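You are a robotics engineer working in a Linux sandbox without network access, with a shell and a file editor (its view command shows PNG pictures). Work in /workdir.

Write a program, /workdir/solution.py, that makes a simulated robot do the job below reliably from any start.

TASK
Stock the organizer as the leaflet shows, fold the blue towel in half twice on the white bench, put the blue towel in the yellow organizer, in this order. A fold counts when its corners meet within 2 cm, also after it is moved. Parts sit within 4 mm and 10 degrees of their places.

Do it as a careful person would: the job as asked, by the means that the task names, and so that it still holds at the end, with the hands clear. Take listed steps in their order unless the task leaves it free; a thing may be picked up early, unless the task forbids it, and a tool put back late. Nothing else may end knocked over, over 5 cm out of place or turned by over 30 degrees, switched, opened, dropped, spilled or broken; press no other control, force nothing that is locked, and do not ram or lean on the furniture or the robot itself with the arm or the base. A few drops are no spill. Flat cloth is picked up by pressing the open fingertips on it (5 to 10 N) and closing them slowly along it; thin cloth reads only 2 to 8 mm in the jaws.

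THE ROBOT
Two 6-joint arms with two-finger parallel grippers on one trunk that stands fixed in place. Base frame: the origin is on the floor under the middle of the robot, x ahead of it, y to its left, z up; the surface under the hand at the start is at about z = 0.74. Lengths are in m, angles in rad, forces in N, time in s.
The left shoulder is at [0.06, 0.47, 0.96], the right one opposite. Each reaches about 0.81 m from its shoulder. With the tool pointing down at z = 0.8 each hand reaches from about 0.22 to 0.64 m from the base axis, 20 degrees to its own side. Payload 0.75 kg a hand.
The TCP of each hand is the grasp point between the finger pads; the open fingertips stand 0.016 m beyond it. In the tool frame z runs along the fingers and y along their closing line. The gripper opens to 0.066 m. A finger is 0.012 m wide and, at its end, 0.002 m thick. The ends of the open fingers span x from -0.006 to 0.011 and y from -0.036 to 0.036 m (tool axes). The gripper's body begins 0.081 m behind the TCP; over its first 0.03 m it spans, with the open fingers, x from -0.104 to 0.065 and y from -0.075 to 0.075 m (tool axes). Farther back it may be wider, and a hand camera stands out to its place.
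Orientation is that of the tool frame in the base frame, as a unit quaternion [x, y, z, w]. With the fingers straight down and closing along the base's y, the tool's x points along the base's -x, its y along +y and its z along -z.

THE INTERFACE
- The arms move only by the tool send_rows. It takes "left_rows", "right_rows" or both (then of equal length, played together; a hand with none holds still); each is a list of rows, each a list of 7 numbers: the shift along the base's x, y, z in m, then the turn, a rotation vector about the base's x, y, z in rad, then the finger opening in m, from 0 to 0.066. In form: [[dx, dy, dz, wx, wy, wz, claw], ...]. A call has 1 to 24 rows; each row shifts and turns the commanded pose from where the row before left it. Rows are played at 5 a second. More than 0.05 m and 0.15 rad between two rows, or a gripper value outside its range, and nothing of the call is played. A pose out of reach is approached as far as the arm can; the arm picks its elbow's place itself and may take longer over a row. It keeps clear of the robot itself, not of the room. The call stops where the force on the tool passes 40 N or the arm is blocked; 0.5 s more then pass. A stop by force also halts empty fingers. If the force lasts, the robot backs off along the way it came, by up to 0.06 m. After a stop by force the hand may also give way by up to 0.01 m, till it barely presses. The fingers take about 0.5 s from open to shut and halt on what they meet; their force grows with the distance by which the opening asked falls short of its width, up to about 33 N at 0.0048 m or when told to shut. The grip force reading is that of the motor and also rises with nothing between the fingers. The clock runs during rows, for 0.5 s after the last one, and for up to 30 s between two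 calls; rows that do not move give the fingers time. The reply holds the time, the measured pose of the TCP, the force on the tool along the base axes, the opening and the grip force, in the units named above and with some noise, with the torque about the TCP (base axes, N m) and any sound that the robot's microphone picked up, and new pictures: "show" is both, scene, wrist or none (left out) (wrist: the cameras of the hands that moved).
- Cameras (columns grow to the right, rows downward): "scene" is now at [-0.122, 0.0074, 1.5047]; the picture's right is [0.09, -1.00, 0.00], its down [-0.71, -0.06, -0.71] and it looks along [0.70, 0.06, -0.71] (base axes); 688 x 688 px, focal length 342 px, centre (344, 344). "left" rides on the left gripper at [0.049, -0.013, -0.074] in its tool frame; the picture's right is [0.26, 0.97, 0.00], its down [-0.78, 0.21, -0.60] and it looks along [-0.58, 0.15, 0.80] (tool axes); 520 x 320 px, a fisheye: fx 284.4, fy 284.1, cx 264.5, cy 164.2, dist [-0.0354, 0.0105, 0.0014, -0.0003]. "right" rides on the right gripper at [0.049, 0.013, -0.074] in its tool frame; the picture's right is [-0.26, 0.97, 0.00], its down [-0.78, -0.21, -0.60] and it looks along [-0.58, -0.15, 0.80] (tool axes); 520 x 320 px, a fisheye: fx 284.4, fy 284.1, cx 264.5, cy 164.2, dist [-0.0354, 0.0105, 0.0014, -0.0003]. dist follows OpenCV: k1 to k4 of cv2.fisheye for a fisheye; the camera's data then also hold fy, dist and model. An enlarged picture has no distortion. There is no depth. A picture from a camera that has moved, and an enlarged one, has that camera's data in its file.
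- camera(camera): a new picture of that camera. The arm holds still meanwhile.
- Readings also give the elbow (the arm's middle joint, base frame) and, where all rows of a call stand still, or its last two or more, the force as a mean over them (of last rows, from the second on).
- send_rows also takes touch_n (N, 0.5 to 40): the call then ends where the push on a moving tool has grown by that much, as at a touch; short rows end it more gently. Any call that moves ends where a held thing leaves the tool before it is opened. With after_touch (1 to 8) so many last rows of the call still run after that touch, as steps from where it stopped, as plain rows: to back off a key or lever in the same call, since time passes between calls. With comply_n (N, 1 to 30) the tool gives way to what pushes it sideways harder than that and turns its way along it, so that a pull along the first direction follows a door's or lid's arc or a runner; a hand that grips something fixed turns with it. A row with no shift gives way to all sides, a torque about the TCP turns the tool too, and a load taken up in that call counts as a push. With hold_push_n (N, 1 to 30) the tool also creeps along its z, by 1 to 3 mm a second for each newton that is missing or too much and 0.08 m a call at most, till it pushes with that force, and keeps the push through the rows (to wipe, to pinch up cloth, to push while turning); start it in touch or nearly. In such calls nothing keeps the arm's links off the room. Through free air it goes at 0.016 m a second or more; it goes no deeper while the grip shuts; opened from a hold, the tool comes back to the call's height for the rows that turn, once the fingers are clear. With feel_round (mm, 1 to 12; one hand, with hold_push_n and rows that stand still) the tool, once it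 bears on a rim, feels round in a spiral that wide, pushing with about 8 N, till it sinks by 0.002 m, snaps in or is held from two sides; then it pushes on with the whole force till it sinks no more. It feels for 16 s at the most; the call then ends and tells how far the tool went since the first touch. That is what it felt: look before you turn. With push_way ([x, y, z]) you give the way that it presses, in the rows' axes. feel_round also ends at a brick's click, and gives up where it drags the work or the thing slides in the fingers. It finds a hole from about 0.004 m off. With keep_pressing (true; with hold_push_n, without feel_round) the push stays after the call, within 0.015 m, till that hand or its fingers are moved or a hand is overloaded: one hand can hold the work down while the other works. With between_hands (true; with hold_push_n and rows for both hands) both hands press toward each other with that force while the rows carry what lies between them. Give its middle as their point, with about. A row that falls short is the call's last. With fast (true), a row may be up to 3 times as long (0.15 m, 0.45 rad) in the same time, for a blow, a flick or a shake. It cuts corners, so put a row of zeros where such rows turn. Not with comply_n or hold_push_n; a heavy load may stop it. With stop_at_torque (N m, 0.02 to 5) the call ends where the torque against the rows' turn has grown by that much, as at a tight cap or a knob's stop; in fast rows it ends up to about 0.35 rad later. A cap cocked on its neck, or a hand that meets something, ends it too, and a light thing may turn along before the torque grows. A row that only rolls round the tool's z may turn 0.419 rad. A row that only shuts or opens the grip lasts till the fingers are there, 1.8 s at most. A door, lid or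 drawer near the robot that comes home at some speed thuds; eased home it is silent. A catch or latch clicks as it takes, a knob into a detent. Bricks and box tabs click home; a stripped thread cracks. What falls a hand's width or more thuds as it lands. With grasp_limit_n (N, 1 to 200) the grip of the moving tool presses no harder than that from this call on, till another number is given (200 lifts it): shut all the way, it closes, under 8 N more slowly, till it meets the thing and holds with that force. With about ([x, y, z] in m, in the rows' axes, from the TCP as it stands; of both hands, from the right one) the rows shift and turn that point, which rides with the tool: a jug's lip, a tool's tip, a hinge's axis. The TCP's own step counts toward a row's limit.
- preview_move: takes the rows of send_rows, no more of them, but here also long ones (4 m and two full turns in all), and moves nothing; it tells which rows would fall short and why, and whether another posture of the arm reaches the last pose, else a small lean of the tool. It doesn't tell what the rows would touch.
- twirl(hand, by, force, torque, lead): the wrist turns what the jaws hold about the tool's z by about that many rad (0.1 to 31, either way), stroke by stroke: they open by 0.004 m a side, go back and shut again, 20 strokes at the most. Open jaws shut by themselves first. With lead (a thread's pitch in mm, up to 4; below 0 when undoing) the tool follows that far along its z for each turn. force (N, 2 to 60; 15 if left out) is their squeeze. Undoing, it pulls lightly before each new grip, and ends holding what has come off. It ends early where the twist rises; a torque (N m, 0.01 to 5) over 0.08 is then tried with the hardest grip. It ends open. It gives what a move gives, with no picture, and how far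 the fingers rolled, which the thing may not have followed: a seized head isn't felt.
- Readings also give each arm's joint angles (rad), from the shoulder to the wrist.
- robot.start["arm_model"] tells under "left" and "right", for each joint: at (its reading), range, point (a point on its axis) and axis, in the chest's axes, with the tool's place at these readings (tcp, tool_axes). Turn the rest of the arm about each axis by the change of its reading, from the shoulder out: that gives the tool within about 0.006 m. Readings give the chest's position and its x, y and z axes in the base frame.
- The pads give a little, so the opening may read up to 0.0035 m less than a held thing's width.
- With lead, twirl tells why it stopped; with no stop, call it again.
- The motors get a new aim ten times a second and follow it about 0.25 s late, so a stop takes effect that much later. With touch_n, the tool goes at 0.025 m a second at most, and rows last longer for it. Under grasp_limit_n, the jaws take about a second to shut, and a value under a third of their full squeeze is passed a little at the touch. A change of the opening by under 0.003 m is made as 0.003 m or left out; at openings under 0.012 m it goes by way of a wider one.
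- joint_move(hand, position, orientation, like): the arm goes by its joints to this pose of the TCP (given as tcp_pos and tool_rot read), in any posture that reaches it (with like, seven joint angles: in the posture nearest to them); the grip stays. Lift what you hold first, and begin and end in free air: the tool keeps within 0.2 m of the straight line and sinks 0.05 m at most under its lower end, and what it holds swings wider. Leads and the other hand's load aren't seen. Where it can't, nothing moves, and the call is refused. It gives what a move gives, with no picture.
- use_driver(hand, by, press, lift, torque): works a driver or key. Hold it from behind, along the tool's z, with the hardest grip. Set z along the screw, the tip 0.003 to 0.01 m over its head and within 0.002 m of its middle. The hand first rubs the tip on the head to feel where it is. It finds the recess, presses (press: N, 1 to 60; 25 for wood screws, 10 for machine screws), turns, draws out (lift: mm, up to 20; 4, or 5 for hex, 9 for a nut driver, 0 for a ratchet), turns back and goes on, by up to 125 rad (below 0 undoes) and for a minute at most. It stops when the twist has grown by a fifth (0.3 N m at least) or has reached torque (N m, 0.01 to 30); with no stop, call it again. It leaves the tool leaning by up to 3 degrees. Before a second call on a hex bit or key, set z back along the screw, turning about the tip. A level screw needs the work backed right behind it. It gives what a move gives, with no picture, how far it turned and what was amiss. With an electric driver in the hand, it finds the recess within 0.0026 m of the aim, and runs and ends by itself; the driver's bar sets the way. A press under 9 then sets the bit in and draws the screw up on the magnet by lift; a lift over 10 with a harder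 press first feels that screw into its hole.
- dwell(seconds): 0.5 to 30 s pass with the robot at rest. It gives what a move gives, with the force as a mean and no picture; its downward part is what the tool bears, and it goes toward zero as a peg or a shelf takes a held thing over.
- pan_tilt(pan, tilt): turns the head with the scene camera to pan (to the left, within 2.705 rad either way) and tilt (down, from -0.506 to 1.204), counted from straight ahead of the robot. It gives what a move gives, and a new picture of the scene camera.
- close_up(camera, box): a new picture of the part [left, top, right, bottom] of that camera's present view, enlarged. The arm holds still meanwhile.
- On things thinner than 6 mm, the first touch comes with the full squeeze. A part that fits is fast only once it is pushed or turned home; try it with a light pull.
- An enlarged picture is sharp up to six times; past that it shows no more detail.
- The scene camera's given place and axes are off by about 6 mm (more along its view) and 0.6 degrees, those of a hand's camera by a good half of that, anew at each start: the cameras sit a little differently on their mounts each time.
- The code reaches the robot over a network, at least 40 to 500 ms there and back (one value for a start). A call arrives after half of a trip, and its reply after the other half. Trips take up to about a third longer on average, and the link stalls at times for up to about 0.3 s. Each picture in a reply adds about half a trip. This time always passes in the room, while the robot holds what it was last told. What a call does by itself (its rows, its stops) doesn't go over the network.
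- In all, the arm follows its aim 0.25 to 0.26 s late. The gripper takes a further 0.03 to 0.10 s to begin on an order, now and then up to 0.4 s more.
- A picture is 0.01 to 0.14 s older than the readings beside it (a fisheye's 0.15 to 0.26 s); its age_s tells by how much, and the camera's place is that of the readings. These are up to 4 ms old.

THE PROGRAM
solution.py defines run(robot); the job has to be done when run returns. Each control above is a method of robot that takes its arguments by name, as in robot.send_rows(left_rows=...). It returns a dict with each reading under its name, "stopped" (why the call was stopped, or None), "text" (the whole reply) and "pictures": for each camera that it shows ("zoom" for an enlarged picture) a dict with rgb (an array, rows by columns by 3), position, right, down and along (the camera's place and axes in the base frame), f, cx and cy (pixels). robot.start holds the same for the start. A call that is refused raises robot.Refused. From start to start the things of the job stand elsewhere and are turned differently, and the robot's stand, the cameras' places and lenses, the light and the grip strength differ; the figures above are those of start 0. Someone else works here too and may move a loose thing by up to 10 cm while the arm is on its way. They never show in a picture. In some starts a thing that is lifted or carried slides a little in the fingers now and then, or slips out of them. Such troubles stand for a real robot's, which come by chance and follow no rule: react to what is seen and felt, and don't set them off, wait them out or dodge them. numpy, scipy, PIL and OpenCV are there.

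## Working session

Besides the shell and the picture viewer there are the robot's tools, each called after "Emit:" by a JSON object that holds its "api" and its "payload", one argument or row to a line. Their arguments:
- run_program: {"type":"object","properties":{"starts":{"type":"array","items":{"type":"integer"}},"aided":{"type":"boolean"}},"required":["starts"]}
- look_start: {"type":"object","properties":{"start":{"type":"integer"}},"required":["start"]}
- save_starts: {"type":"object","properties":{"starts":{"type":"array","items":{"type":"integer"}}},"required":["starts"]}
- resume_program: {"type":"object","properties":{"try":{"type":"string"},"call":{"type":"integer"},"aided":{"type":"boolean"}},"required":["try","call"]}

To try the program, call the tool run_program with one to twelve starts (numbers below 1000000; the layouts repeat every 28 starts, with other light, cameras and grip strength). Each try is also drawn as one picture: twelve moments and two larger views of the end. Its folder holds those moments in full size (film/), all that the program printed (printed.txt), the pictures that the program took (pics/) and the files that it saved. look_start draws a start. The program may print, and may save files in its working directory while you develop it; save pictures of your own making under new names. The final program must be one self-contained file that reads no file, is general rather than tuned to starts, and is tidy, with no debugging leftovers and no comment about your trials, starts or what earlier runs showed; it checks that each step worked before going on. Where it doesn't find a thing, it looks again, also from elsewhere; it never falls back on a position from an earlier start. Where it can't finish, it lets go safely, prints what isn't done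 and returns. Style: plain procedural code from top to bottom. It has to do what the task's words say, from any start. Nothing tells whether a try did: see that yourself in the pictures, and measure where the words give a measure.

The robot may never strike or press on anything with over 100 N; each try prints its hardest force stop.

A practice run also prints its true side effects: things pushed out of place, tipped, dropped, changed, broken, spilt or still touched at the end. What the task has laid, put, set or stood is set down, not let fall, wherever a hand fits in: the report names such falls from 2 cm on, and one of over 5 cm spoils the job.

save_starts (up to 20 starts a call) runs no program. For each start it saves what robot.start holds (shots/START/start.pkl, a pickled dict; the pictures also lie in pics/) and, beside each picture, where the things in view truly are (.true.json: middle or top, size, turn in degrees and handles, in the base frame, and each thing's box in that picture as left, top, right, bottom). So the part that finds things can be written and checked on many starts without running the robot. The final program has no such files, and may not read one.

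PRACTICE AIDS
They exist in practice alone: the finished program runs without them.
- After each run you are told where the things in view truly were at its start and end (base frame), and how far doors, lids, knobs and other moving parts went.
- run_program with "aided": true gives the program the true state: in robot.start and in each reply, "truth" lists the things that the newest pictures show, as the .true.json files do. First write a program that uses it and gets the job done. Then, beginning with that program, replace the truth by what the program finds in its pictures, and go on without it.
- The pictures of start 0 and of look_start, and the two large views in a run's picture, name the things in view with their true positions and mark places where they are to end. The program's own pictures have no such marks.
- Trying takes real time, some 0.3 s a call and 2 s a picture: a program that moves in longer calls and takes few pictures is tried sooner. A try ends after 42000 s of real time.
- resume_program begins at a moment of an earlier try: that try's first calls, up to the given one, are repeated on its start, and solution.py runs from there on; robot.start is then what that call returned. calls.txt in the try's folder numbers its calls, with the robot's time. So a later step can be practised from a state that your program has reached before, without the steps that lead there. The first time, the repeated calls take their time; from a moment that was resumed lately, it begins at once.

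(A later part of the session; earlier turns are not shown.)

```bash
cd /workdir; sed -n 680,720p dev/p5_towel.py; cat dev/p6_fold.py
```

```text
def spread_towel(robot):
    """Goes from any hold on the towel to the two corners of one edge, and lays it out with them far from the robot.
    Held by one point, its lowest corner is the opposite one; held by both of these, its lowest corner shares an edge with each."""
    opposite = False
    for _ in range(6):
        hands = holders(robot)
        if hands:
            TOWEL.update(loose=None, missed=[])
        if len(hands) == 1:
            other = 'right' if hands == ['left'] else 'left'
            opposite = hang_out(robot, hands[0]) and take_end(robot, other, (0, SIDE[other]), 0)
        elif hands and hang_taut(robot):
            width, y = span(), fold_corner()[1] + 0.012 + span() / 2
            length = SIDES[int(width < 0.302)]
            if opposite or width > 0.33:
                opposite = False
                if lay_over_edge(robot, 0.25, width, y, 0.29):
                    smooth_out(robot, ['left'])
                    take_end(robot, 'left', (-1, 0), -0.8)
            elif lay_over_edge(robot, length - 0.01, width, y, length + 0.012):
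                for hand in ARM:
                    ARM[hand]['inner'] = abs(ARM[hand]['inner']) * np.sign(heading(ARM[hand]['yaw'] + np.pi / 2) @ [-1, -SIDE[hand]])
                return smooth_out(robot, list(ARM))
    hands = holders(robot)
    if hands:
        lead_cloth(robot, {hand: [[*(fold_corner() + [0.16, 0.2 + 0.14 * SIDE[hand]]), BENCH + 0.02, ARM[hand]['yaw']]] for hand in hands})
        smooth_out(robot, hands)


def pull_in(robot, outline):
    """Draws a towel that hangs over the bench's near edge farther onto it. Tells whether there was room."""
    middle, way = centre_of(outline), min(room_at(outline[outline[:, 0] > outline[:, 0].mean()] + [0.07, 0]).min() + 0.06, 0.07)
    point = middle + [0.25 * np.ptp(outline[:, 0]), 0]
    return way > 0.02 and any(shove(robot, place, place + [way, 0], 0) for place in (point, middle))


# ---------------------------------------------------------------- folding the towel

# By the number of layers: how far from its sides the towel is pinched, and how far the hands part again as it hangs.
INSET, TAUT = {1: 0.016, 2: 0.02}, {1: 0.01, 2: 0.003}


def lies_as(outline, shares):
    """The corners of the towel, if it lies flat with these shares of its sides ahead and across. Else None."""
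    corners, missing, crooked = fit_sides(outline)
    log('   fit', shares, corners is not None and (mm(side_lengths(corners)), mm(missing), mm(crooked), mm(corners[0])))
    if crooked < 0.008 and missing.max() < 0.016:
        for sides in (SIDES[::-1], SIDES):
            if np.abs(side_lengths(corners) - np.tile((sides * shares)[::-1], 2) - 0.003).max() < 0.0135:
                return corners
    return None


def folded_once(robot):
    """The corners of the towel, if it lies folded in half with its ends meeting at the near side. Else None."""
    corners = lies_as(look_at_towel(robot), [0.5, 1])
    return corners if corners is not None and all(norm(spread_at(robot, corners, k)) < 0.015 for k in (0, 3)) else None


def folded_twice(robot):
    """Whether the towel lies folded in four with its corners meeting at the near left. Halves that lie askew widen the near side."""
    corners = lies_as(look_at_towel(robot), [0.5, 0.5])
    if corners is None:
        return False
    near, _, far, _ = side_lengths(corners)
    return norm(np.maximum(spread_at(robot, corners, 3), [near - far, 0])) < 0.0175


def side_grip(hand, point, along, opening, lean=0):
    """A hand's pinch on this point near the towel's side. Or None."""
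    for yaw in bearing(-SIDE[hand] * along) + SIDE[hand] * np.array([0, 0.15, 0.3]):
        pose = level_tips(hand, at(point, CLOTH + 0.001), yaw, lean, 0.95)
        if pose is not None:
            return {'pose': pose, 'yaw': yaw, 'lean': np.arcsin(pose[1][:2, 2] @ heading(yaw)), 'opening': opening, 'drift': (0, 0)}
    return None


def flat_half(outline):
    """If the towel is spread and its near or far half lies flat: the middles of its sides, its length and its breadth. Else None."""
    corners = sorted(outline_corners(outline), key=lambda corner: corner['point'][0])
    for pair in ({'right': right, 'left': left} for right in corners for left in corners if left is not right):
        length, breadth = SIDES[::-1] if edge_length(pair) < 0.309 else SIDES
        inward = frame_of(pair)[1] * np.sign(frame_of(pair)[1] @ (centre_of(outline) - pair['right']['point']))
        within = length / 2 + 0.02 - (outline - pair['right']['point']) @ inward
        if (abs(turn_for(pair)) > 0.5 or abs(edge_length(pair) - breadth + 0.002) > 0.012 or within.min() > 0.1 - length / 2
                or area_of(outline) < (0.78 if inward[0] > 0 else 0.96) * SIDES.prod()):
            continue
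        half = outline[within > 0]
        found, missing, crooked = fit_sides(np.vstack([half, half + 2 * within[within > 0, None] * inward]))
        ends = [0, 3] if inward[0] > 0 else [1, 2]
        log('   half', ends, mm(edge_length(pair)), crooked < 1 and (mm(missing[ends]), mm(crooked)), mm(np.ptp(within)))
        if crooked < 0.0075 and missing[ends].max() < 0.02:
            for hand, point in zip(('right', 'left'), found[ends]):
                side = outline[np.argmin(norm(outline - point - length / 2 * inward))]
                pair[hand] = {'point': point + (length / 2 + 0.002) * unit(side - point)}
            return pair, length, breadth
    return None


def middle_grips(pair, layers):
    """Both hands' pinches on the line between two points of the towel's sides. Or None."""
    along, ahead = frame_of(pair)
    nearer = {'left': 0.001, 'right': 0.001 if layers == 1 else np.interp(edge_length(pair), [0.148, 0.16], [0.003, -0.003])}
    for leans in ([(0, 0)], [(0.25, 0.6), (0.25, 0.72), (0.35, 0.72)])[layers - 1]:
        grips = {hand: side_grip(hand, pair[hand]['point'] - SIDE[hand] * INSET[layers] * along - nearer[hand] * ahead, along, 0.05, lean)
                 for hand, lean in zip(('left', 'right'), leans)}
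        if all(grips.values()) and hands_gap(grips['left']['pose'], grips['right']['pose']) > 0.02:
            return grips
    return None


def fold_across(robot, pair, length, layers):
    """Lifts the towel by the line between the middles of its sides and lays both halves down with their ends toward the robot.
    Tells whether it did."""
    (along, ahead), grips = frame_of(pair), middle_grips(pair, layers)
    for hand, camera in hover(robot, grips).items():
        beyond = edge_in(camera, pair[hand]['point'], bearing(SIDE[hand] * along), CLOTH + 0.002 * (hand == 'right' and layers == 2))
        shift, (position, axes) = np.clip(beyond or 0, -0.006, 0.012) * SIDE[hand] * along, grips[hand]['pose']
        pair[hand]['point'], grips[hand]['pose'] = pair[hand]['point'] + shift, (position + at(shift, 0), axes)
    if layers == 2: log('  first', gathers(True))  #dev
    if layers == 1:
        gather(robot, grips, 12)
    end = pair['left']['point'] - 0.03 * along - length / 2 * ahead
    if (layers == 2 and not gather_twofold(robot, grips, end, -ahead)) or not all(map(holds_cloth, ARM)):
        let_go(robot, [hand for hand in ARM if 'tip' in ARM[hand]], 0.05)
        return False
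    if layers == 2: log('  gathered', gathers())  #dev
    log('   middle', layers, *[mm(tips(hand) - at(pair[hand]['point'], BENCH)) for hand in ARM], [round(float(ARM[hand]['lean']), 2) for hand in ARM], mm(span()), mm(edge_length(pair)), [ARM[hand]['width'] for hand in ARM])
    if layers == 2: peek(robot, 'pinched', at_=at((pair['left']['point'] + pair['right']['point']) / 2, CLOTH), half=0.2)  #dev
    lay_by_crease(robot, pair, length / 2 - 0.005, layers)
    return True


def lay_by_crease(robot, pair, hang, layers):
    """Lifts the towel, which the hands hold on the crease between two points, and lays it down with its ends toward the robot,
    once more if its corners don't meet."""
    along, right, breadth = frame_of(pair)[0], fold_corner()[1], edge_length(pair)
    width = breadth - 2 * INSET[layers] + TAUT[layers]
    for _ in range(3):
        ends = {hand: tips(hand)[:2] + SIDE[hand] * along * (width - span()) / 2 for hand in ARM}
        if not (lead_cloth(robot, {hand: [[*ends[hand], BENCH + z, bearing(-SIDE[hand] * along)] for z in (0.04, hang + 0.015)] for hand in ARM}, 0.025)
                and lay_over_edge(robot, hang, width, right + breadth / 2, hang + 0.03, 0.45 * (layers - 1))):
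            return spread_towel(robot)
        along, corners = np.array([0, 1]), TOWEL['middle'] + np.array([[-1, -1], [1, -1], [1, 1], [-1, 1]]) * [hang / 2 + 0.005, breadth / 2]
        apart = max(norm(spread_at(robot, corners, k)) for k in (3, 0)[:3 - layers])
        log('LAID', layers, mm(apart), spread4() if layers == 2 else mm(pair_gap()), true_gaps(), mm(span()), mm(width))
        if layers == 2: peek(robot, 'landed', at_=at(TOWEL['middle'], CLOTH), half=0.17)  #dev
        if apart < 0.013:
            break
    open_along(robot, np.array([1, 0]))
    leave_cloth(robot, list(ARM))
    TOWEL['loose'] = np.pi if layers == 1 else 3 * np.pi / 4


def open_along(robot, way):
    """Opens both hands while they go on a little way, which leaves the cloth lying."""
    send(robot, {hand: [(share * at(0.012 * way, 0.004), DOWN) for share in (0, 0.2, 0.6, 1, 1)] for hand in ARM},
         {hand: [0.012, 0.035, 0.05, 0.06] for hand in ARM})


def curling(hand, point, inward, side, bite, roll, lean=0):
    """The grip on an edge: the finger on one side rests on the towel, the other comes up to it along the bench. Or None."""
    yaw, opening = wrap(bearing(inward) - side * np.pi / 2), bite + 0.014
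    pose = level_tips(hand, at(point + (bite - opening / 2) * inward, CLOTH + 0.001), yaw, lean, 0.95)
    return pose and {'pose': rolled(pose, yaw, side * roll), 'yaw': yaw, 'lean': np.arcsin(pose[1][:2, 2] @ heading(yaw)), 'opening': opening,
                     'drift': opening / 2 * inward}


def side_middles(corners):
    return {'right': {'point': corners[:2].mean(0)}, 'left': {'point': corners[2:].mean(0)}}


def fold_again(robot, corners, length, breadth):
    """Turns the folded towel so that its open side faces left, and folds it across. Tells whether it did."""
    axis = bearing(corners[3] + corners[2] - corners[0] - corners[1])
    for _ in range(4):
        if abs(axis) < 0.3 and middle_grips(side_middles(corners), 2) is not None:
            return fold_across(robot, side_middles(corners), length, 2)
        if not wheel(robot, corners.mean(0), axis, 0.1, fold_corner() + [length / 2 - 0.03, breadth / 2 - 0.005], -axis - 0.03):
            break
        corners, TOWEL['loose'] = lies_as(look_at_towel(robot), [1, 0.5]), np.pi / 2
        snap('turned'); log('  TURNED', true_gaps(), corners is not None)
        if corners is None:
            break
        axis = bearing(corners[1] + corners[2] - corners[0] - corners[3])
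    return False


def open_towel(robot, outline):
    """Pulls a spread towel onto the bench if it hangs over the edge. Else spreads it, from two corners or from one point."""
    (score, pair), share = best_pair(outline), area_of(outline) / SIDES.prod()
    if share > 0.6 and np.sum(outline[:, 0] < TOP['edges'][0] + 0.012) > 12 and TOWEL['pulls'] < 2:
        snap('pull %.2f' % score)
        TOWEL['pulls'] += 1
        if pull_in(robot, outline):
            return
    take, enough = (take_corner, np.interp(share, [0.55, 0.8], [0.35, 0.15])) if TOWEL['loose'] is None else (take_top_corner, 0.2)
    if score > enough and TOWEL['pairs'] < 3:
        snap('pair %.2f' % score, [(pair['right']['point'], pair['left']['point'])])
        TOWEL.update(pulls=0, pairs=TOWEL['pairs'] + 1)
        if take(robot, 'right', pair['right'], turn_for(pair)):
            take(robot, 'left', corner_again(robot, pair['left']), turn_for(pair))
    else:
        snap('hang %.2f' % score)
        TOWEL.update(pulls=0, pairs=0)
        take_anywhere(robot, outline, take)
    spread_towel(robot)


def fold_towel(robot):
    """Opens the towel and folds it twice, till the folds come out right. Tells whether they did."""
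    failed = 0
    while TOWEL['steps'] < 70:
        TOWEL['steps'] += 1
        outline = look_at_towel(robot)
        log('LOOK', 'area %.2f' % (area_of(outline) / SIDES.prod()))
        flat = flat_half(outline)
        if flat is None or middle_grips(flat[0], 1) is None or failed > 1:
            failed = 0
            open_towel(robot, outline)
            continue
        snap('fold')
        if not fold_across(robot, *flat[:2], 1):
            failed += 1
            continue
        half, TOWEL['pairs'] = folded_once(robot), 0
        snap('F1'); log('FOLD1', true_gaps(), half is not None)
        if half is not None and fold_again(robot, half, flat[2], flat[1] / 2):
            good = folded_twice(robot)
            snap('F2'); log('FOLD2', spread4(), true_gaps(), good)
            if good:
                return True
    return False


# ---------------------------------------------------------------- putting the towel away

TRAY, HALF_TRAY = np.array([0.055, 0]), np.array([0.106, 0.123])


def tray_entry():
    """The heading over the tray's nearest free wall, and how far that wall is from the tray's middle."""
    walls = ((-np.pi / 2, HALF_TRAY[1]), (np.pi, HALF_TRAY[0]), (np.pi / 2, HALF_TRAY[1]))
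    return min(((wrap(ORGANIZER['pose'][2] + way), half) for way, half in walls), key=lambda wall: abs(wall[0] + np.pi / 2))


def turn_to(robot, outline, front, goal, place):
    """Shoves the folded towel to a place, with the side that faces the heading front toward the heading goal.
    Returns its outline and that side's heading."""
    for _ in range(3):
        middle, _, _, angle = box_of(outline)
        front += wrap(4 * (angle - front)) / 4
        turn = wrap(goal - front)
        if abs(turn) < 0.22 and norm(place - middle) < 0.035:
            break
        if not any(shove(robot, middle, middle + share * (place - middle), turn) for share in (1, 0.7, 0.4, 0)):
            shove(robot, middle, place, 0)
            turn = 0
        outline, front = look_at_towel(robot), front + turn
        log('  TURNED', true_gaps(), box_of(outline))
    return outline, front + wrap(4 * (box_of(outline)[3] - front)) / 4


def crease_grip(point, front, bite=0.02):
    return curling('right', point, -heading(front), 1, bite, 0.2)


def take_crease(robot, outline, front):
    """Takes the folded towel by the very edge of the crease that faces this heading. Tells whether it holds it."""
    middle, way = box_of(outline)[0], heading(front)
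    point = middle + ((outline - middle) @ way)[np.abs(cross(way, outline - middle)) < 0.01].max() * way
    for bite in (0.02, 0.027):
        grip = crease_grip(point, front, bite)
        beyond = grip and edge_in(hover(robot, {'right': grip})['right'], point, front, CLOTH + 0.005)
        log('   crease', beyond)
        point = point + (beyond or 0) * way
        grip = crease_grip(point, front, bite)
        if beyond is not None and grip and close_on_cloth(robot, {'right': grip}, 8, 0.006):
            return True
    return False


def draw_into_tray(robot, depth):
    """Draws the held towel, which is so deep, over the wall into the tray and lets go."""
    (entry, half), tray = tray_entry(), on_organizer(TRAY + [0.012, 0], 0)[:2]
    peek(robot, 'T1', ['right'])
    end = min(depth / 2 - 0.01, half - 0.045)
    stations = ((-half - 0.027, 0.8), (-0.05, 0.8), (end, 0.78), (end, FLOOR + 0.014))
    lead_cloth(robot, {'right': [[*tips('right')[:2], 0.785, ARM['right']['yaw']]]
                       + [[*(tray + along * heading(entry)), z, entry + np.pi / 2] for along, z in stations]}, 0.012)
    peek(robot, 'T3', ['right'])
    let_go(robot, ['right'], 0.036)
    TOWEL.update(middle=tray, loose=entry + 3 * np.pi / 4)


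def beyond_tray(outline):
    """How far the outline reaches over the tray's walls."""
    return (np.abs(in_organizer(outline) - TRAY) - HALF_TRAY).max()


def put_towel_in(robot):
    """Puts the folded towel, whose last crease faces ahead, in the tray. Tells whether it lies within the walls."""
    front, outline = 0, look_at_towel(robot)
    for _ in range(6):
        (entry, half), tray, middle = tray_entry(), on_organizer(TRAY, 0)[:2], box_of(outline)[0]
        if beyond_tray(outline) < 0.006:
            return True
        if beyond_tray(middle[None]) < -0.03:
            shove(robot, middle, tray, 0, FLOOR + 0.002)
        else:
            if organizer_gap(outline).min() > -0.02:
                place = tray - (half + 0.125) * heading(entry)
                while crease_grip(place + 0.11 * heading(entry) + [0.02, 0.02], entry) is None and place[0] > 0.4:
                    place = place - [0.01, 0]
                outline, front = turn_to(robot, outline, front, entry, place)
                snap('staged')
                TOWEL['loose'] = front + 3 * np.pi / 4
            front += wrap(4 * (box_of(outline)[3] - front)) / 4
            if take_crease(robot, outline, front):
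                draw_into_tray(robot, np.ptp(outline @ heading(front)))
        outline = look_at_towel(robot)
        snap('T', mid=(0.52, -0.15)); log('PUT', true_gaps(), box_of(outline), mm(beyond_tray(outline)))
    return beyond_tray(outline) < 0.006


def folded_in_tray(robot):
    """Whether the towel's corners still meet."""
    outline = look_at_towel(robot)
    corners = fit_sides(outline)[0]
    if corners is None or not 0.85 < area_of(outline) / SIDES.prod() * 4 < 1.2:
        return False
    return norm(spread_at(robot, corners, np.argmax(corners @ heading(TOWEL['loose'])), FLOOR + 0.002)) < 0.0195
```

```bash
cd /workdir; cat dev/sum.sh; cat dev/e28.py; bash dev/sum.sh 118
```

```text
#!/bin/bash
for d in $(ls -d /workdir/runs/$1_start* | sort -V); do echo "== ${d##*start}"; grep -E " TOP |FOLD|IN |GIVEUP|LAID|  seed " $d/log.txt | awk '{ if ($2=="TOP") {if ($4!="end" && $4!="F1" && $4!="F2" && $4!="turned" && $4!="T") printf "%s:%s%s@%s ", $3,$4,($4 ~ /pair|hang|pull/ ? $5 : ""),$1} else if ($2=="FOLD1") printf "[F1 %s] ", $NF; else if ($2=="FOLD2") printf "[F2 %s %s] ", $4, $NF; else if ($2=="LAID") printf "L%s%s/%s ", $3,$4,($3==2?$6:$5); else if ($2=="seed") printf "seed%s ", $NF; else printf "[%s %s %s %s] ", $2,$3,$4,$6 } END {print ""}'; done

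SPAN = 900
def run(robot):
    begin(robot); LIMIT[0] = TRUTH['time'] + SPAN
    try:
        look_over_bench(robot); back = make_room(robot)
        for n in NIPPLES: n.update(state='seated', middle=seat_of(n), axis=UP)
        TOP['towel'] = False; TOP['heights'] = widened(height_map(), 0.012)
        while fold_towel(robot):
            if LIMIT[0] - TRUTH['time'] < 60: LIMIT[0] = TRUTH['time'] + 60
            ok = put_towel_in(robot); log('IN', ok, ok and folded_in_tray(robot), spread4())
            if LIMIT[0] - TRUTH['time'] < 250: break
    except GiveUp as e: log('GIVEUP', e)
    look_away(robot)
== 6
0:hang0.00@27 7:hang0.19@179 10:hang0.00@307 17:hang0.23@587 22:pull0.20@730 23:pair0.33@745 [GIVEUP time limit ] 
== 9
0:hang0.00@43 4:hang0.00@219 9:pair0.45@396 10:pull0.00@463 11:fold@478 L1[7]/[17] [F1 True] 17:hang0.00@607 24:hang0.00@688 27:pull0.13@813 28:hang0.06@829 [GIVEUP time limit ] 
== 10
0:hang0.00@24 3:pair0.73@143 4:fold@195 L1[2]/[5] [F1 True] seed[-15] L2[8]/14 [F2 14 True] 8:staged@315 [IN True True 13] 10:hang0.00@341 13:pair0.42@466 14:pair0.28@524 15:hang0.13@532 18:hang0.03@663 23:hang0.00@906 [GIVEUP time limit ] 
== 12
0:hang0.00@24 5:hang0.07@254 8:fold@360 L1[5]/[16] [F1 True] seed[-18] L2[25]/84 L2[20]/86 L2[34]/81 [F2 82 False] 13:hang0.00@506 16:fold@617 L1[2]/[7] [F1 True] seed[-18] L2[2]/11 [F2 11 True] 21:staged@759 [IN True True 9] 
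== 13
0:hang0.00@55 7:hang0.00@177 14:hang0.00@255 18:pull0.27@397 19:pair0.38@414 20:pull0.00@482 21:pair0.45@498 24:hang0.05@690 27:pair0.40@818 28:pair0.37@880 [GIVEUP time limit ] 
== 14
0:hang0.00@36 7:hang0.28@327 10:hang0.00@438 17:hang0.00@514 18:hang0.00@549 24:hang0.26@785 27:fold@909 [GIVEUP time limit ] 
== 18
0:hang0.00@102 3:pair0.48@211 4:hang0.00@265 7:hang0.31@383 10:pair0.37@495 11:fold@550 L1[4]/[10] [F1 True] seed[-18] L2[11]/12 [F2 13 True] 15:staged@671 [IN True True 12] 17:hang0.00@698 24:hang0.25@888 [GIVEUP time limit ] 
== 19
0:hang0.00@132 6:hang0.00@388 9:pair0.34@498 10:fold@548 L1[9]/[7] [F1 True] seed[-16] L2[27]/31 L2[28]/31 L2[27]/31 [F2 31 False] 14:hang0.00@680 19:fold@876 L1[9]/[7] [F1 True] seed[-21] L2[35]/48 [GIVEUP time limit ] 
== 21
0:hang0.00@50 1:hang0.00@88 4:hang0.08@199 11:pair0.44@447 14:pull0.00@595 15:hang0.19@612 18:pair0.84@728 19:hang0.29@792 22:hang0.08@905 [GIVEUP time limit ] 
== 24
0:hang0.21@27 6:hang0.15@290 11:pair0.74@531 14:pair0.71@693 17:pair0.74@860 [GIVEUP time limit ] 
== 26
0:hang0.00@107 3:pair0.27@215 4:hang0.14@280 8:hang0.09@443 13:pair0.47@603 20:hang0.00@726 25:hang0.00@943 [GIVEUP time limit ] 
== 27
0:hang0.00@103 5:fold@304 L1[4]/[11] [F1 True] seed[-18] 8:pair0.57@402 9:hang0.33@492 15:pair0.36@748 16:fold@809 L1[6]/[14] [F1 True] seed[-18] L2[6]/15 [F2 16 True] 20:staged@934 [IN True True 16] 
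```

```bash
cd /workdir; for s in 24 6 26; do echo "=== $s"; grep -E " TOP |taut|closed|OUT OF" runs/118_start$s/log.txt | cut -c1-170 | head -70; done
```

```text
=== 24
27 TOP 0 hang 0.21 0.73 [388, 206, 741, 265, 93, 741, 450, -110, 741, 637, 105, 741]
47     closed ('left', 0.0027, 'c3[12,0,3]')
56 TOP 1 end 0.18 [397, 215, 741, 299, 120, 742, 403, 244, 748, 389, 258, 936]
68     closed ('right', 0.0018, 'c1[-48,15,-2]')
82    taut [329] [0.0027, 0.0018] c3[12,1,-5] c2[37,90,-100]
98 TOP 2 end 0.68 [297, 195, 747, 455, -40, 742, 483, 71, 745, 577, 274, 741]
108     closed ('left', 0.0018, 'c0[-3,-2,4]')
122    taut [356] [0.0018, 0.0029] c0[-3,0,6] c1[-14,105,-90]
140 TOP 3 end 0.57 [559, 302, 741, 445, 81, 762, 463, -64, 749, 309, 185, 752]
158     closed ('left', 0.0022, 'c3[0,3,22]')
173    taut [352] [0.0017, 0.0018] c3[10,4,15] c1[17,26,-51]
196 TOP 4 end 0.38 [357, 211, 746, 524, 38, 742, 434, 10, 746, 626, 89, 748]
211     closed ('left', 0.002, 'c0[-3,-4,1]')
229    taut [378] [0.0038, 0.0018] c0[-6,0,2] c2[-28,100,-74]
257 TOP 5 end 0.16 [346, 55, 741, 357, -17, 823, 443, -94, 803, 354, -24, 747]
274     closed ('left', 0.002, 'c0[-11,13,-2]')
290 TOP 6 hang 0.15 0.35 [470, 365, 747, 477, 189, 762, 365, 17, 744, 427, 119, 741]
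307     closed ('left', 0.0018, 'c2[6,-4,16]')
316 TOP 7 end 0.26 [361, 91, 741, 409, 130, 753, 389, 258, 955, 349, 289, 741]
333     closed ('right', 0.0034, 'c0[-10,-11,12]')
350    taut [380] [0.0018, 0.002] c2[7,-2,16] c0[-8,-13,12]
368 TOP 8 end 0.45 [526, 10, 757, 383, 144, 741, 539, 406, 749, 376, 228, 741]
384     closed ('left', 0.0024, 'c1[1,-1,-1]')
407    taut [376] [0.0, 0.002] c0[-12,-385,27] c0[-10,-9,19]
424 TOP 9 end 0.21 [370, -83, 970, 410, -26, 779, 367, 53, 741, 413, -15, 743]
438     closed ('left', 0.0025, 'c2[58,2,-4]')
455    taut [379] [0.0024, 0.002] c2[14,15,-60] c0[-8,-2,15]
478 TOP 10 end 0.54 [530, 21, 761, 467, 189, 741, 549, 397, 741, 369, 206, 741]
495     closed ('left', 0.0024, 'c3[-2,-5,2]')
508    taut [312] [0.0017, 0.002] c3[-18,-10,11] c0[-1,-5,13]
531 TOP 11 pair 0.74 0.71 [567, 57, 780, 379, 21, 741, 362, 353, 747, 514, 339, 743]
548     closed ('right', 0.0022, 'c1[4,-7,0]')
562     closed ('left', 0.0022, 'c2[-2,0,4]')
577    taut [377] [0.0021, 0.0008] c2[-2,-1,6] c2[2,377,1]
595 TOP 12 end 0.21 [407, 91, 751, 354, 112, 758, 379, 264, 946, 406, 250, 741]
612     closed ('right', 0.0018, 'c0[-5,-5,13]')
628    taut [373] [0.0021, 0.0017] c2[-2,0,8] c0[0,-7,15]
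646 TOP 13 end 0.52 [533, 15, 755, 315, 178, 741, 529, 421, 757, 364, 223, 741]
663     closed ('left', 0.0027, 'c1[0,0,-1]')
671    taut [270] [0.0027, 0.0015] c1[0,1,1] c0[1,-9,15]
693 TOP 14 pair 0.71 0.88 [544, -20, 751, 580, 263, 743, 309, 304, 741, 303, 30, 741]
714     closed ('right', 0.0027, 'c0[-21,-9,2]')
729     closed ('left', 0.0027, 'c1[-22,13,-1]')
748    taut [384] [0.0, 0.0027] c0[-25,-400,10] c0[-20,-16,2]
764 TOP 15 end 0.28 [357, -94, 958, 368, -39, 747, 482, 125, 741, 354, -53, 741]
780     closed ('left', 0.0021, 'c2[5,2,14]')
793    taut [375] [0.002, 0.0025] c2[5,4,16] c0[-11,-26,5]
811 TOP 16 end 0.51 [540, -5, 749, 352, 185, 741, 534, 417, 741, 340, 206, 741]
828     closed ('left', 0.0025, 'c1[-4,11,1]')
837    taut [256] [0.0025, 0.0024] c1[7,9,3] c0[-22,-7,12]
860 TOP 17 pair 0.74 0.83 [560, 6, 755, 589, 274, 743, 315, 292, 741, 332, 14, 741]
872     closed ('right', 0.002, 'c3[-5,3,1]')
887     closed ('left', 0.0021, 'c2[-1,-2,2]')
906    taut [386] [0.0, 0.002] c3[-8,-384,7] c3[-4,2,2]
=== 6
27 TOP 0 hang 0.00 0.31 [575, 353, 741, 550, 286, 760, 651, 242, 741, 684, 470, 741]
41     closed ('left', 0.0019, 'c2[-4,-3,6]')
50 TOP 1 end 0.21 [502, 76, 742, 425, 158, 762, 459, 262, 948, 498, 233, 741]
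59 TOP 2 end 0.22 [511, 66, 744, 419, 173, 751, 462, 263, 950, 503, 239, 741]
68 TOP 3 end 0.23 [520, 52, 741, 414, 158, 746, 456, 267, 947, 480, 232, 741]
77 TOP 4 end 0.24 [524, 56, 741, 416, 152, 747, 457, 264, 954, 472, 245, 741]
86 TOP 5 end 0.23 [502, 52, 741, 428, 164, 747, 457, 264, 951, 472, 246, 741]
104     closed ('right', 0.0027, 'c0[-22,-33,7]')
120    taut [386] [0.0017, 0.0027] c2[2,-3,13] c0[-28,-25,15]
140 TOP 6 end 0.53 [550, -1, 756, 386, 160, 741, 581, 413, 756, 454, 195, 741]
157     closed ('left', 0.0023, 'c1[-2,3,-4]')
157     OUT OF REACH right [0.5755 0.0308 0.7467 0.7007 0.     0.    ]
157     OUT OF REACH right [0.5713 0.0363 0.7484 0.7007 0.     0.    ]
179 TOP 7 hang 0.19 0.41 [498, 80, 741, 522, 358, 741, 635, 444, 757, 458, 253, 741]
196     closed ('left', 0.0021, 'c3[0,-1,-3]')
206 TOP 8 end 0.32 [417, 167, 741, 521, 62, 747, 414, 327, 741, 458, 261, 937]
219     closed ('right', 0.0076, 'c1[0,-1,7]')
234    taut [359] [0.0023, 0.0063] c3[1,-4,-1] c1[1,-1,8]
255 TOP 9 end 0.43 [475, 73, 741, 578, 25, 754, 376, 215, 741, 533, 213, 745]
273     closed ('left', 0.0019, 'c2[0,-2,5]')
282    taut [289] [0.0019, 0.0061] c2[1,-5,7] c1[2,-4,6]
307 TOP 10 hang 0.00 0.33 [524, 141, 760, 582, 25, 752, 554, 329, 745, 480, 206, 747]
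319     closed ('left', 0.0023, 'c3[6,21,-5]')
328 TOP 11 end 0.23 [459, 167, 741, 522, 80, 748, 448, 302, 741, 451, 253, 913]
337 TOP 12 end 0.25 [444, 190, 741, 521, 82, 749, 402, 287, 741, 455, 256, 917]
345 TOP 13 end 0.26 [446, 184, 741, 514, 74, 749, 408, 306, 744, 455, 256, 912]
356     closed ('right', 0.0053, 'c1[3,12,13]')
371    taut [357] [0.0021, 0.0038] c3[-10,-13,-24] c1[7,11,11]
392 TOP 14 end 0.42 [446, 29, 745, 589, 34, 758, 504, 283, 741, 535, 309, 741]
401     closed ('left', 0.0, 'c0[-11,-13,-40]')
414     closed ('left', 0.0, 'c0[-21,-21,-38]')
429     closed ('left', 0.0, 'c0[-18,-16,-49]')
447     closed ('left', 0.0, 'c0[8,-18,-11]')
456     OUT OF REACH right [0.5763 0.0509 1.118  0.9975 0.     0.    ]
456     OUT OF REACH right [0.5477 0.0695 1.1385 0.9975 0.     0.    ]
456     OUT OF REACH right [0.5192 0.0882 1.159  0.9975 0.     0.    ]
456     OUT OF REACH right [0.4906 0.1068 1.1795 0.9975 0.     0.    ]
456     OUT OF REACH right [0.462  0.1254 1.2    0.9975 0.     0.    ]
466 TOP 15 end 0.24 [434, -126, 807, 466, -60, 951, 467, -4, 744, 441, 32, 741]
482     closed ('left', 0.0023, 'c3[-6,-27,-6]')
499    taut [343] [0.0023, 0.0038] c3[2,-27,-23] c1[9,11,11]
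518 TOP 16 end 0.47 [448, 41, 747, 591, 31, 755, 461, 269, 741, 549, 319, 741]
528     closed ('left', 0.0, 'c0[-13,-10,-40]')
540     closed ('left', 0.0, 'c0[-21,-13,-37]')
554     closed ('left', 0.0, 'c0[-22,-18,-50]')
572     closed ('left', 0.0, 'c0[-7,-15,-6]')
587 TOP 17 hang 0.23 0.51 [481, -3, 745, 635, -3, 757, 479, 225, 741, 548, 290, 741]
604     closed ('left', 0.0017, 'c0[-3,0,8]')
612 TOP 18 end 0.21 [457, 258, 946, 446, 157, 750, 499, 89, 741, 415, 219, 741]
621 TOP 19 end 0.23 [466, 264, 951, 484, 199, 760, 519, 73, 755, 422, 197, 754]
629 TOP 20 end 0.24 [462, 259, 949, 467, 154, 760, 511, 52, 755, 416, 204, 755]
640     closed ('right', 0.0019, 'c2[-18,-30,-2]')
657    taut [382] [0.0017, 0.0019] c0[3,-6,11] c2[-24,-26,-14]
677 TOP 21 end 0.52 [586, 410, 758, 430, 215, 767, 589, -4, 747, 379, 189, 751]
694     closed ('left', 0.0027, 'c3[-2,2,9]')
705    taut [270] [0.0029, 0.0019] c3[3,-1,10] c2[-35,-4,-10]
730 TOP 22 pull 0.20 0.79 [329, 267, 745, 387, 28, 762, 549, 19, 744, 575, 297, 751]
745 TOP 23 pair 0.33 0.8 [396, 262, 745, 456, 20, 762, 621, 19, 744, 642, 295, 751]
762     closed ('right', 0.0021, 'c1[13,-24,36]')
778     closed ('left', 0.0019, 'c0[-3,-7,-4]')
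800    taut [383] [0.0008, 0.0019] c1[7,-406,24] c1[15,-22,19]
808     OUT OF REACH right [0.462  0.1254 1.2    1.7    0.     0.    ]
816 TOP 24 end 0.27 [413, -45, 749, 474, -99, 963, 474, -15, 742, 534, 85, 750]
837     closed ('left', 0.0025, 'c3[5,-3,10]')
856    taut [385] [0.0025, 0.0019] c3[12,-2,10] c1[24,-19,9]
875 TOP 25 end 0.56 [426, 203, 748, 593, 24, 756, 370, 234, 741, 591, 413, 753]
893     closed ('left', 0.0017, 'c2[0,2,0]')
=== 26
107 TOP 0 hang 0.00 0.32 [471, 274, 741, 466, 189, 770, 557, 191, 741, 604, 392, 741]
118     closed ('left', 0.0015, 'c3[3,-2,16]')
128 TOP 1 end 0.28 [353, 262, 741, 378, 76, 741, 420, 177, 743, 379, 260, 954]
138     closed ('right', 0.0015, 'c1[5,4,7]')
153    taut [379] [0.0015, 0.0015] c3[1,-1,15] c1[3,5,6]
171 TOP 2 end 0.51 [339, 190, 750, 540, 19, 751, 326, 237, 741, 560, 400, 747]
187     closed ('left', 0.0019, 'c2[1,-2,8]')
196    taut [314] [0.0019, 0.0015] c2[-1,0,5] c1[6,-1,4]
215 TOP 3 pair 0.27 0.84 [397, 117, 741, 595, 40, 766, 565, 358, 753, 285, 292, 751]
231     closed ('right', 0.0034, 'c0[25,42,-2]')
249     closed ('left', 0.0022, 'c3[-1,-4,23]')
257    taut [228] [0.0022, 0.0031] c3[2,2,22] c0[-11,-3,-58]
280 TOP 4 hang 0.14 0.71 [537, -39, 760, 410, 21, 741, 365, 238, 741, 590, 225, 757]
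295     closed ('left', 0.0019, 'c2[1,-1,1]')
304 TOP 5 end 0.19 [349, 116, 741, 360, 116, 778, 378, 263, 941, 401, 128, 779]
317     closed ('right', 0.0053, 'c3[1,1,20]')
336    taut [375] [0.0, 0.0043] c1[-14,-377,51] c0[-9,-31,16]
350 TOP 6 end 0.18 [373, -102, 972, 377, -67, 984, 370, 81, 762, 444, -84, 741]
366     closed ('left', 0.0015, 'c2[9,-4,19]')
378    taut [292] [0.0015, 0.0043] c2[8,-2,17] c0[-11,-30,18]
396 TOP 7 end 0.39 [524, -12, 762, 518, 11, 790, 561, 309, 741, 384, 98, 748]
411     closed ('left', 0.0025, 'c3[2,-8,18]')
421    taut [235] [0.0019, 0.0047] c3[-6,-5,16] c0[-27,-10,21]
443 TOP 8 hang 0.09 0.33 [545, 14, 749, 563, -10, 767, 495, 133, 741, 558, 274, 752]
453     closed ('left', 0.0019, 'c3[-37,12,-1]')
462 TOP 9 end 0.26 [326, 194, 741, 457, 138, 741, 325, 279, 741, 333, 268, 935]
471 TOP 10 end 0.28 [329, 179, 741, 452, 163, 741, 314, 281, 741, 338, 269, 936]
492     closed ('right', 0.0031, 'c0[-19,16,-4]')
501    taut [232] [0.0019, 0.0028] c3[-39,4,-8] c0[-33,4,-33]
518 TOP 11 end 0.58 [505, 23, 743, 393, -44, 741, 315, 226, 741, 502, 250, 745]
528     closed ('left', 0.0015, 'c2[0,-2,7]')
541    taut [363] [0.0015, 0.0031] c2[-1,0,4] c0[-27,29,-14]
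558 TOP 12 end 0.3 [523, 49, 758, 427, 128, 741, 517, 290, 741, 551, 187, 741]
575     closed ('left', 0.0025, 'c1[0,0,3]')
581    taut [191] [0.0028, 0.0025] c1[2,3,1] c0[-2,36,-2]
603 TOP 13 pair 0.47 0.44 [565, 62, 771, 574, 207, 741, 333, 110, 741, 433, 100, 741]
619     closed ('right', 0.0009, 'c2[-1,-2,-2]')
634     closed ('left', 0.0028, 'c1[-20,9,11]')
649    taut [375] [0.0019, 0.0009] c1[-26,-13,3] c1[-26,362,-1]
666 TOP 14 end 0.36 [297, 399, 744, 536, 400, 760, 280, 378, 741, 235, 387, 741]
676 TOP 15 end 0.36 [297, 399, 744, 536, 400, 760, 280, 378, 741, 235, 387, 741]
685 TOP 16 end 0.36 [297, 399, 744, 536, 400, 760, 280, 378, 741, 235, 387, 741]
694 TOP 17 end 0.36 [297, 399, 744, 536, 400, 760, 280, 378, 741, 235, 387, 741]
702 TOP 18 end 0.36 [297, 399, 744, 536, 400, 760, 280, 378, 741, 235, 387, 741]
711 TOP 19 end 0.36 [297, 399, 744, 536, 400, 760, 280, 378, 741, 235, 387, 741]
726 TOP 20 hang 0.00 0.36 [297, 399, 744, 536, 400, 760, 280, 378, 741, 235, 387, 741]
741     closed ('left', 0.0015, 'c1[11,-17,15]')
751 TOP 21 end 0.23 [402, 172, 741, 385, 244, 955, 381, 197, 745, 344, 156, 741]
768     closed ('right', 0.0043, 'c3[44,-1,-1]')
785    taut [379] [0.0015, 0.0043] c1[16,-4,14] c3[19,32,-29]
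802 TOP 22 end 0.4 [357, 234, 741, 514, 107, 777, 463, 127, 741, 528, 41, 741]
812     closed ('left', 0.0015, 'c0[1,-1,6]')
829    taut [384] [0.0015, 0.0] c0[0,0,4] c0[5,383,-8]
846 TOP 23 end 0.22 [380, 262, 945, 441, 230, 741, 439, 52, 741, 334, 214, 743]
862     closed ('right', 0.004, 'c2[-15,-20,9]')
876    taut [379] [0.0015, 0.004] c0[0,-1,4] c2[-18,-14,15]
894 TOP 24 end 0.47 [548, 391, 751, 372, 191, 756, 516, 4, 753, 404, 111, 745]
910     closed ('left', 0.0015, 'c1[0,4,28]')
922    taut [276] [0.0019, 0.004] c1[4,5,25] c2[-17,-6,22]
943 TOP 25 hang 0.00 0.3 [421, 209, 741, 571, 291, 759, 572, 1, 770, 537, 188, 767]
957     closed ('left', 0.0019, 'c1[-44,13,20]')
966 TOP 26 end 0.23 [276, 268, 764, 341, 250, 914, 371, 209, 743, 421, 136, 741]
977     closed ('right', 0.0025, 'c3[44,5,0]')
```

```bash
cd /workdir; sed -n '/spreading the towel/,$p' dev/old_p5_117.py; sed -n '/^def open_towel/,/^# ---.*putting/p' dev/old_p6_117.py
```

```text
def open_towel(robot, outline, state):
    """Does one thing toward laying the towel flat: spreads it from two corners, pulls it in, drags it by a corner or shakes it out."""
    (score, pair), folded = best_pair(outline), TOWEL['loose'] is not None
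    enough = 0.28 * 0.7 ** len(state['drags']) * np.interp(area_of(outline) / SIDES.prod(), [0.55, 0.8], [1, 0.3])
    state['tries'] += 1
    if score < 0.28 and np.sum(outline[:, 0] < TOP['edges'][0] + 0.012) > 12 and state['pulls'] < 2:
        snap('pull %.2f' % score)
        state['pulls'] += 1
        if pull_in(robot, outline):
            return
    drag = plan_drag(outline, state['drags']) if score < enough and not folded else None
    if state['tries'] > 7 + 3 * (score > 0.4) or (drag is None and score < 0.06):
        snap('shake %.2f' % score)
        shake_out(robot, outline)
        state.update(drags=[], tries=0, pulls=0)
    elif drag is not None:
        snap('drag %.2f' % score, [(drag['corner']['point'], drag['end'])])
        if not drag_towel(robot, drag):
            return
        state['drags'] = [(rot_z(drag['turn'])[:2, :2] @ way, 0.6 * weight) for way, weight in state['drags'] + [(-unit(drag['body']), 1.6)]]
    else:
        snap('pair %.2f' % score, [(pair['right']['point'], pair['left']['point'])])
        if not spread_towel(robot, pair, take_top_corner if folded else take_corner):
            return
        state.update(drags=[], pulls=0)
    TOWEL['missed'].clear()


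def fold_towel(robot):
    """Opens the towel and folds it twice, till the folds come out right. Tells whether they did."""
    state, failed = {'drags': [], 'tries': 0, 'pulls': 0}, 0
    while TOWEL['steps'] < 110:
        TOWEL['steps'] += 1
        outline = look_at_towel(robot)
        log('LOOK', 'area %.2f' % (area_of(outline) / SIDES.prod()))
        flat = flat_half(outline)
        if flat is None or middle_grips(flat[0], 1) is None or failed > 1:
            failed = 0
            open_towel(robot, outline, state)
            continue
        snap('fold')
        if not fold_across(robot, *flat[:2], 1):
            failed += 1
            continue
        state.update(tries=0)
        half = folded_once(robot)
        snap('F1'); log('FOLD1', true_gaps(), half is not None)
        if half is not None and fold_again(robot, half, flat[2], flat[1] / 2):
            good = folded_twice(robot)
            snap('F2'); log('FOLD2', spread4(), true_gaps(), good)
            if good:
                return True
    return False


# ---------------------------------------------------------------- putting the towel away
```

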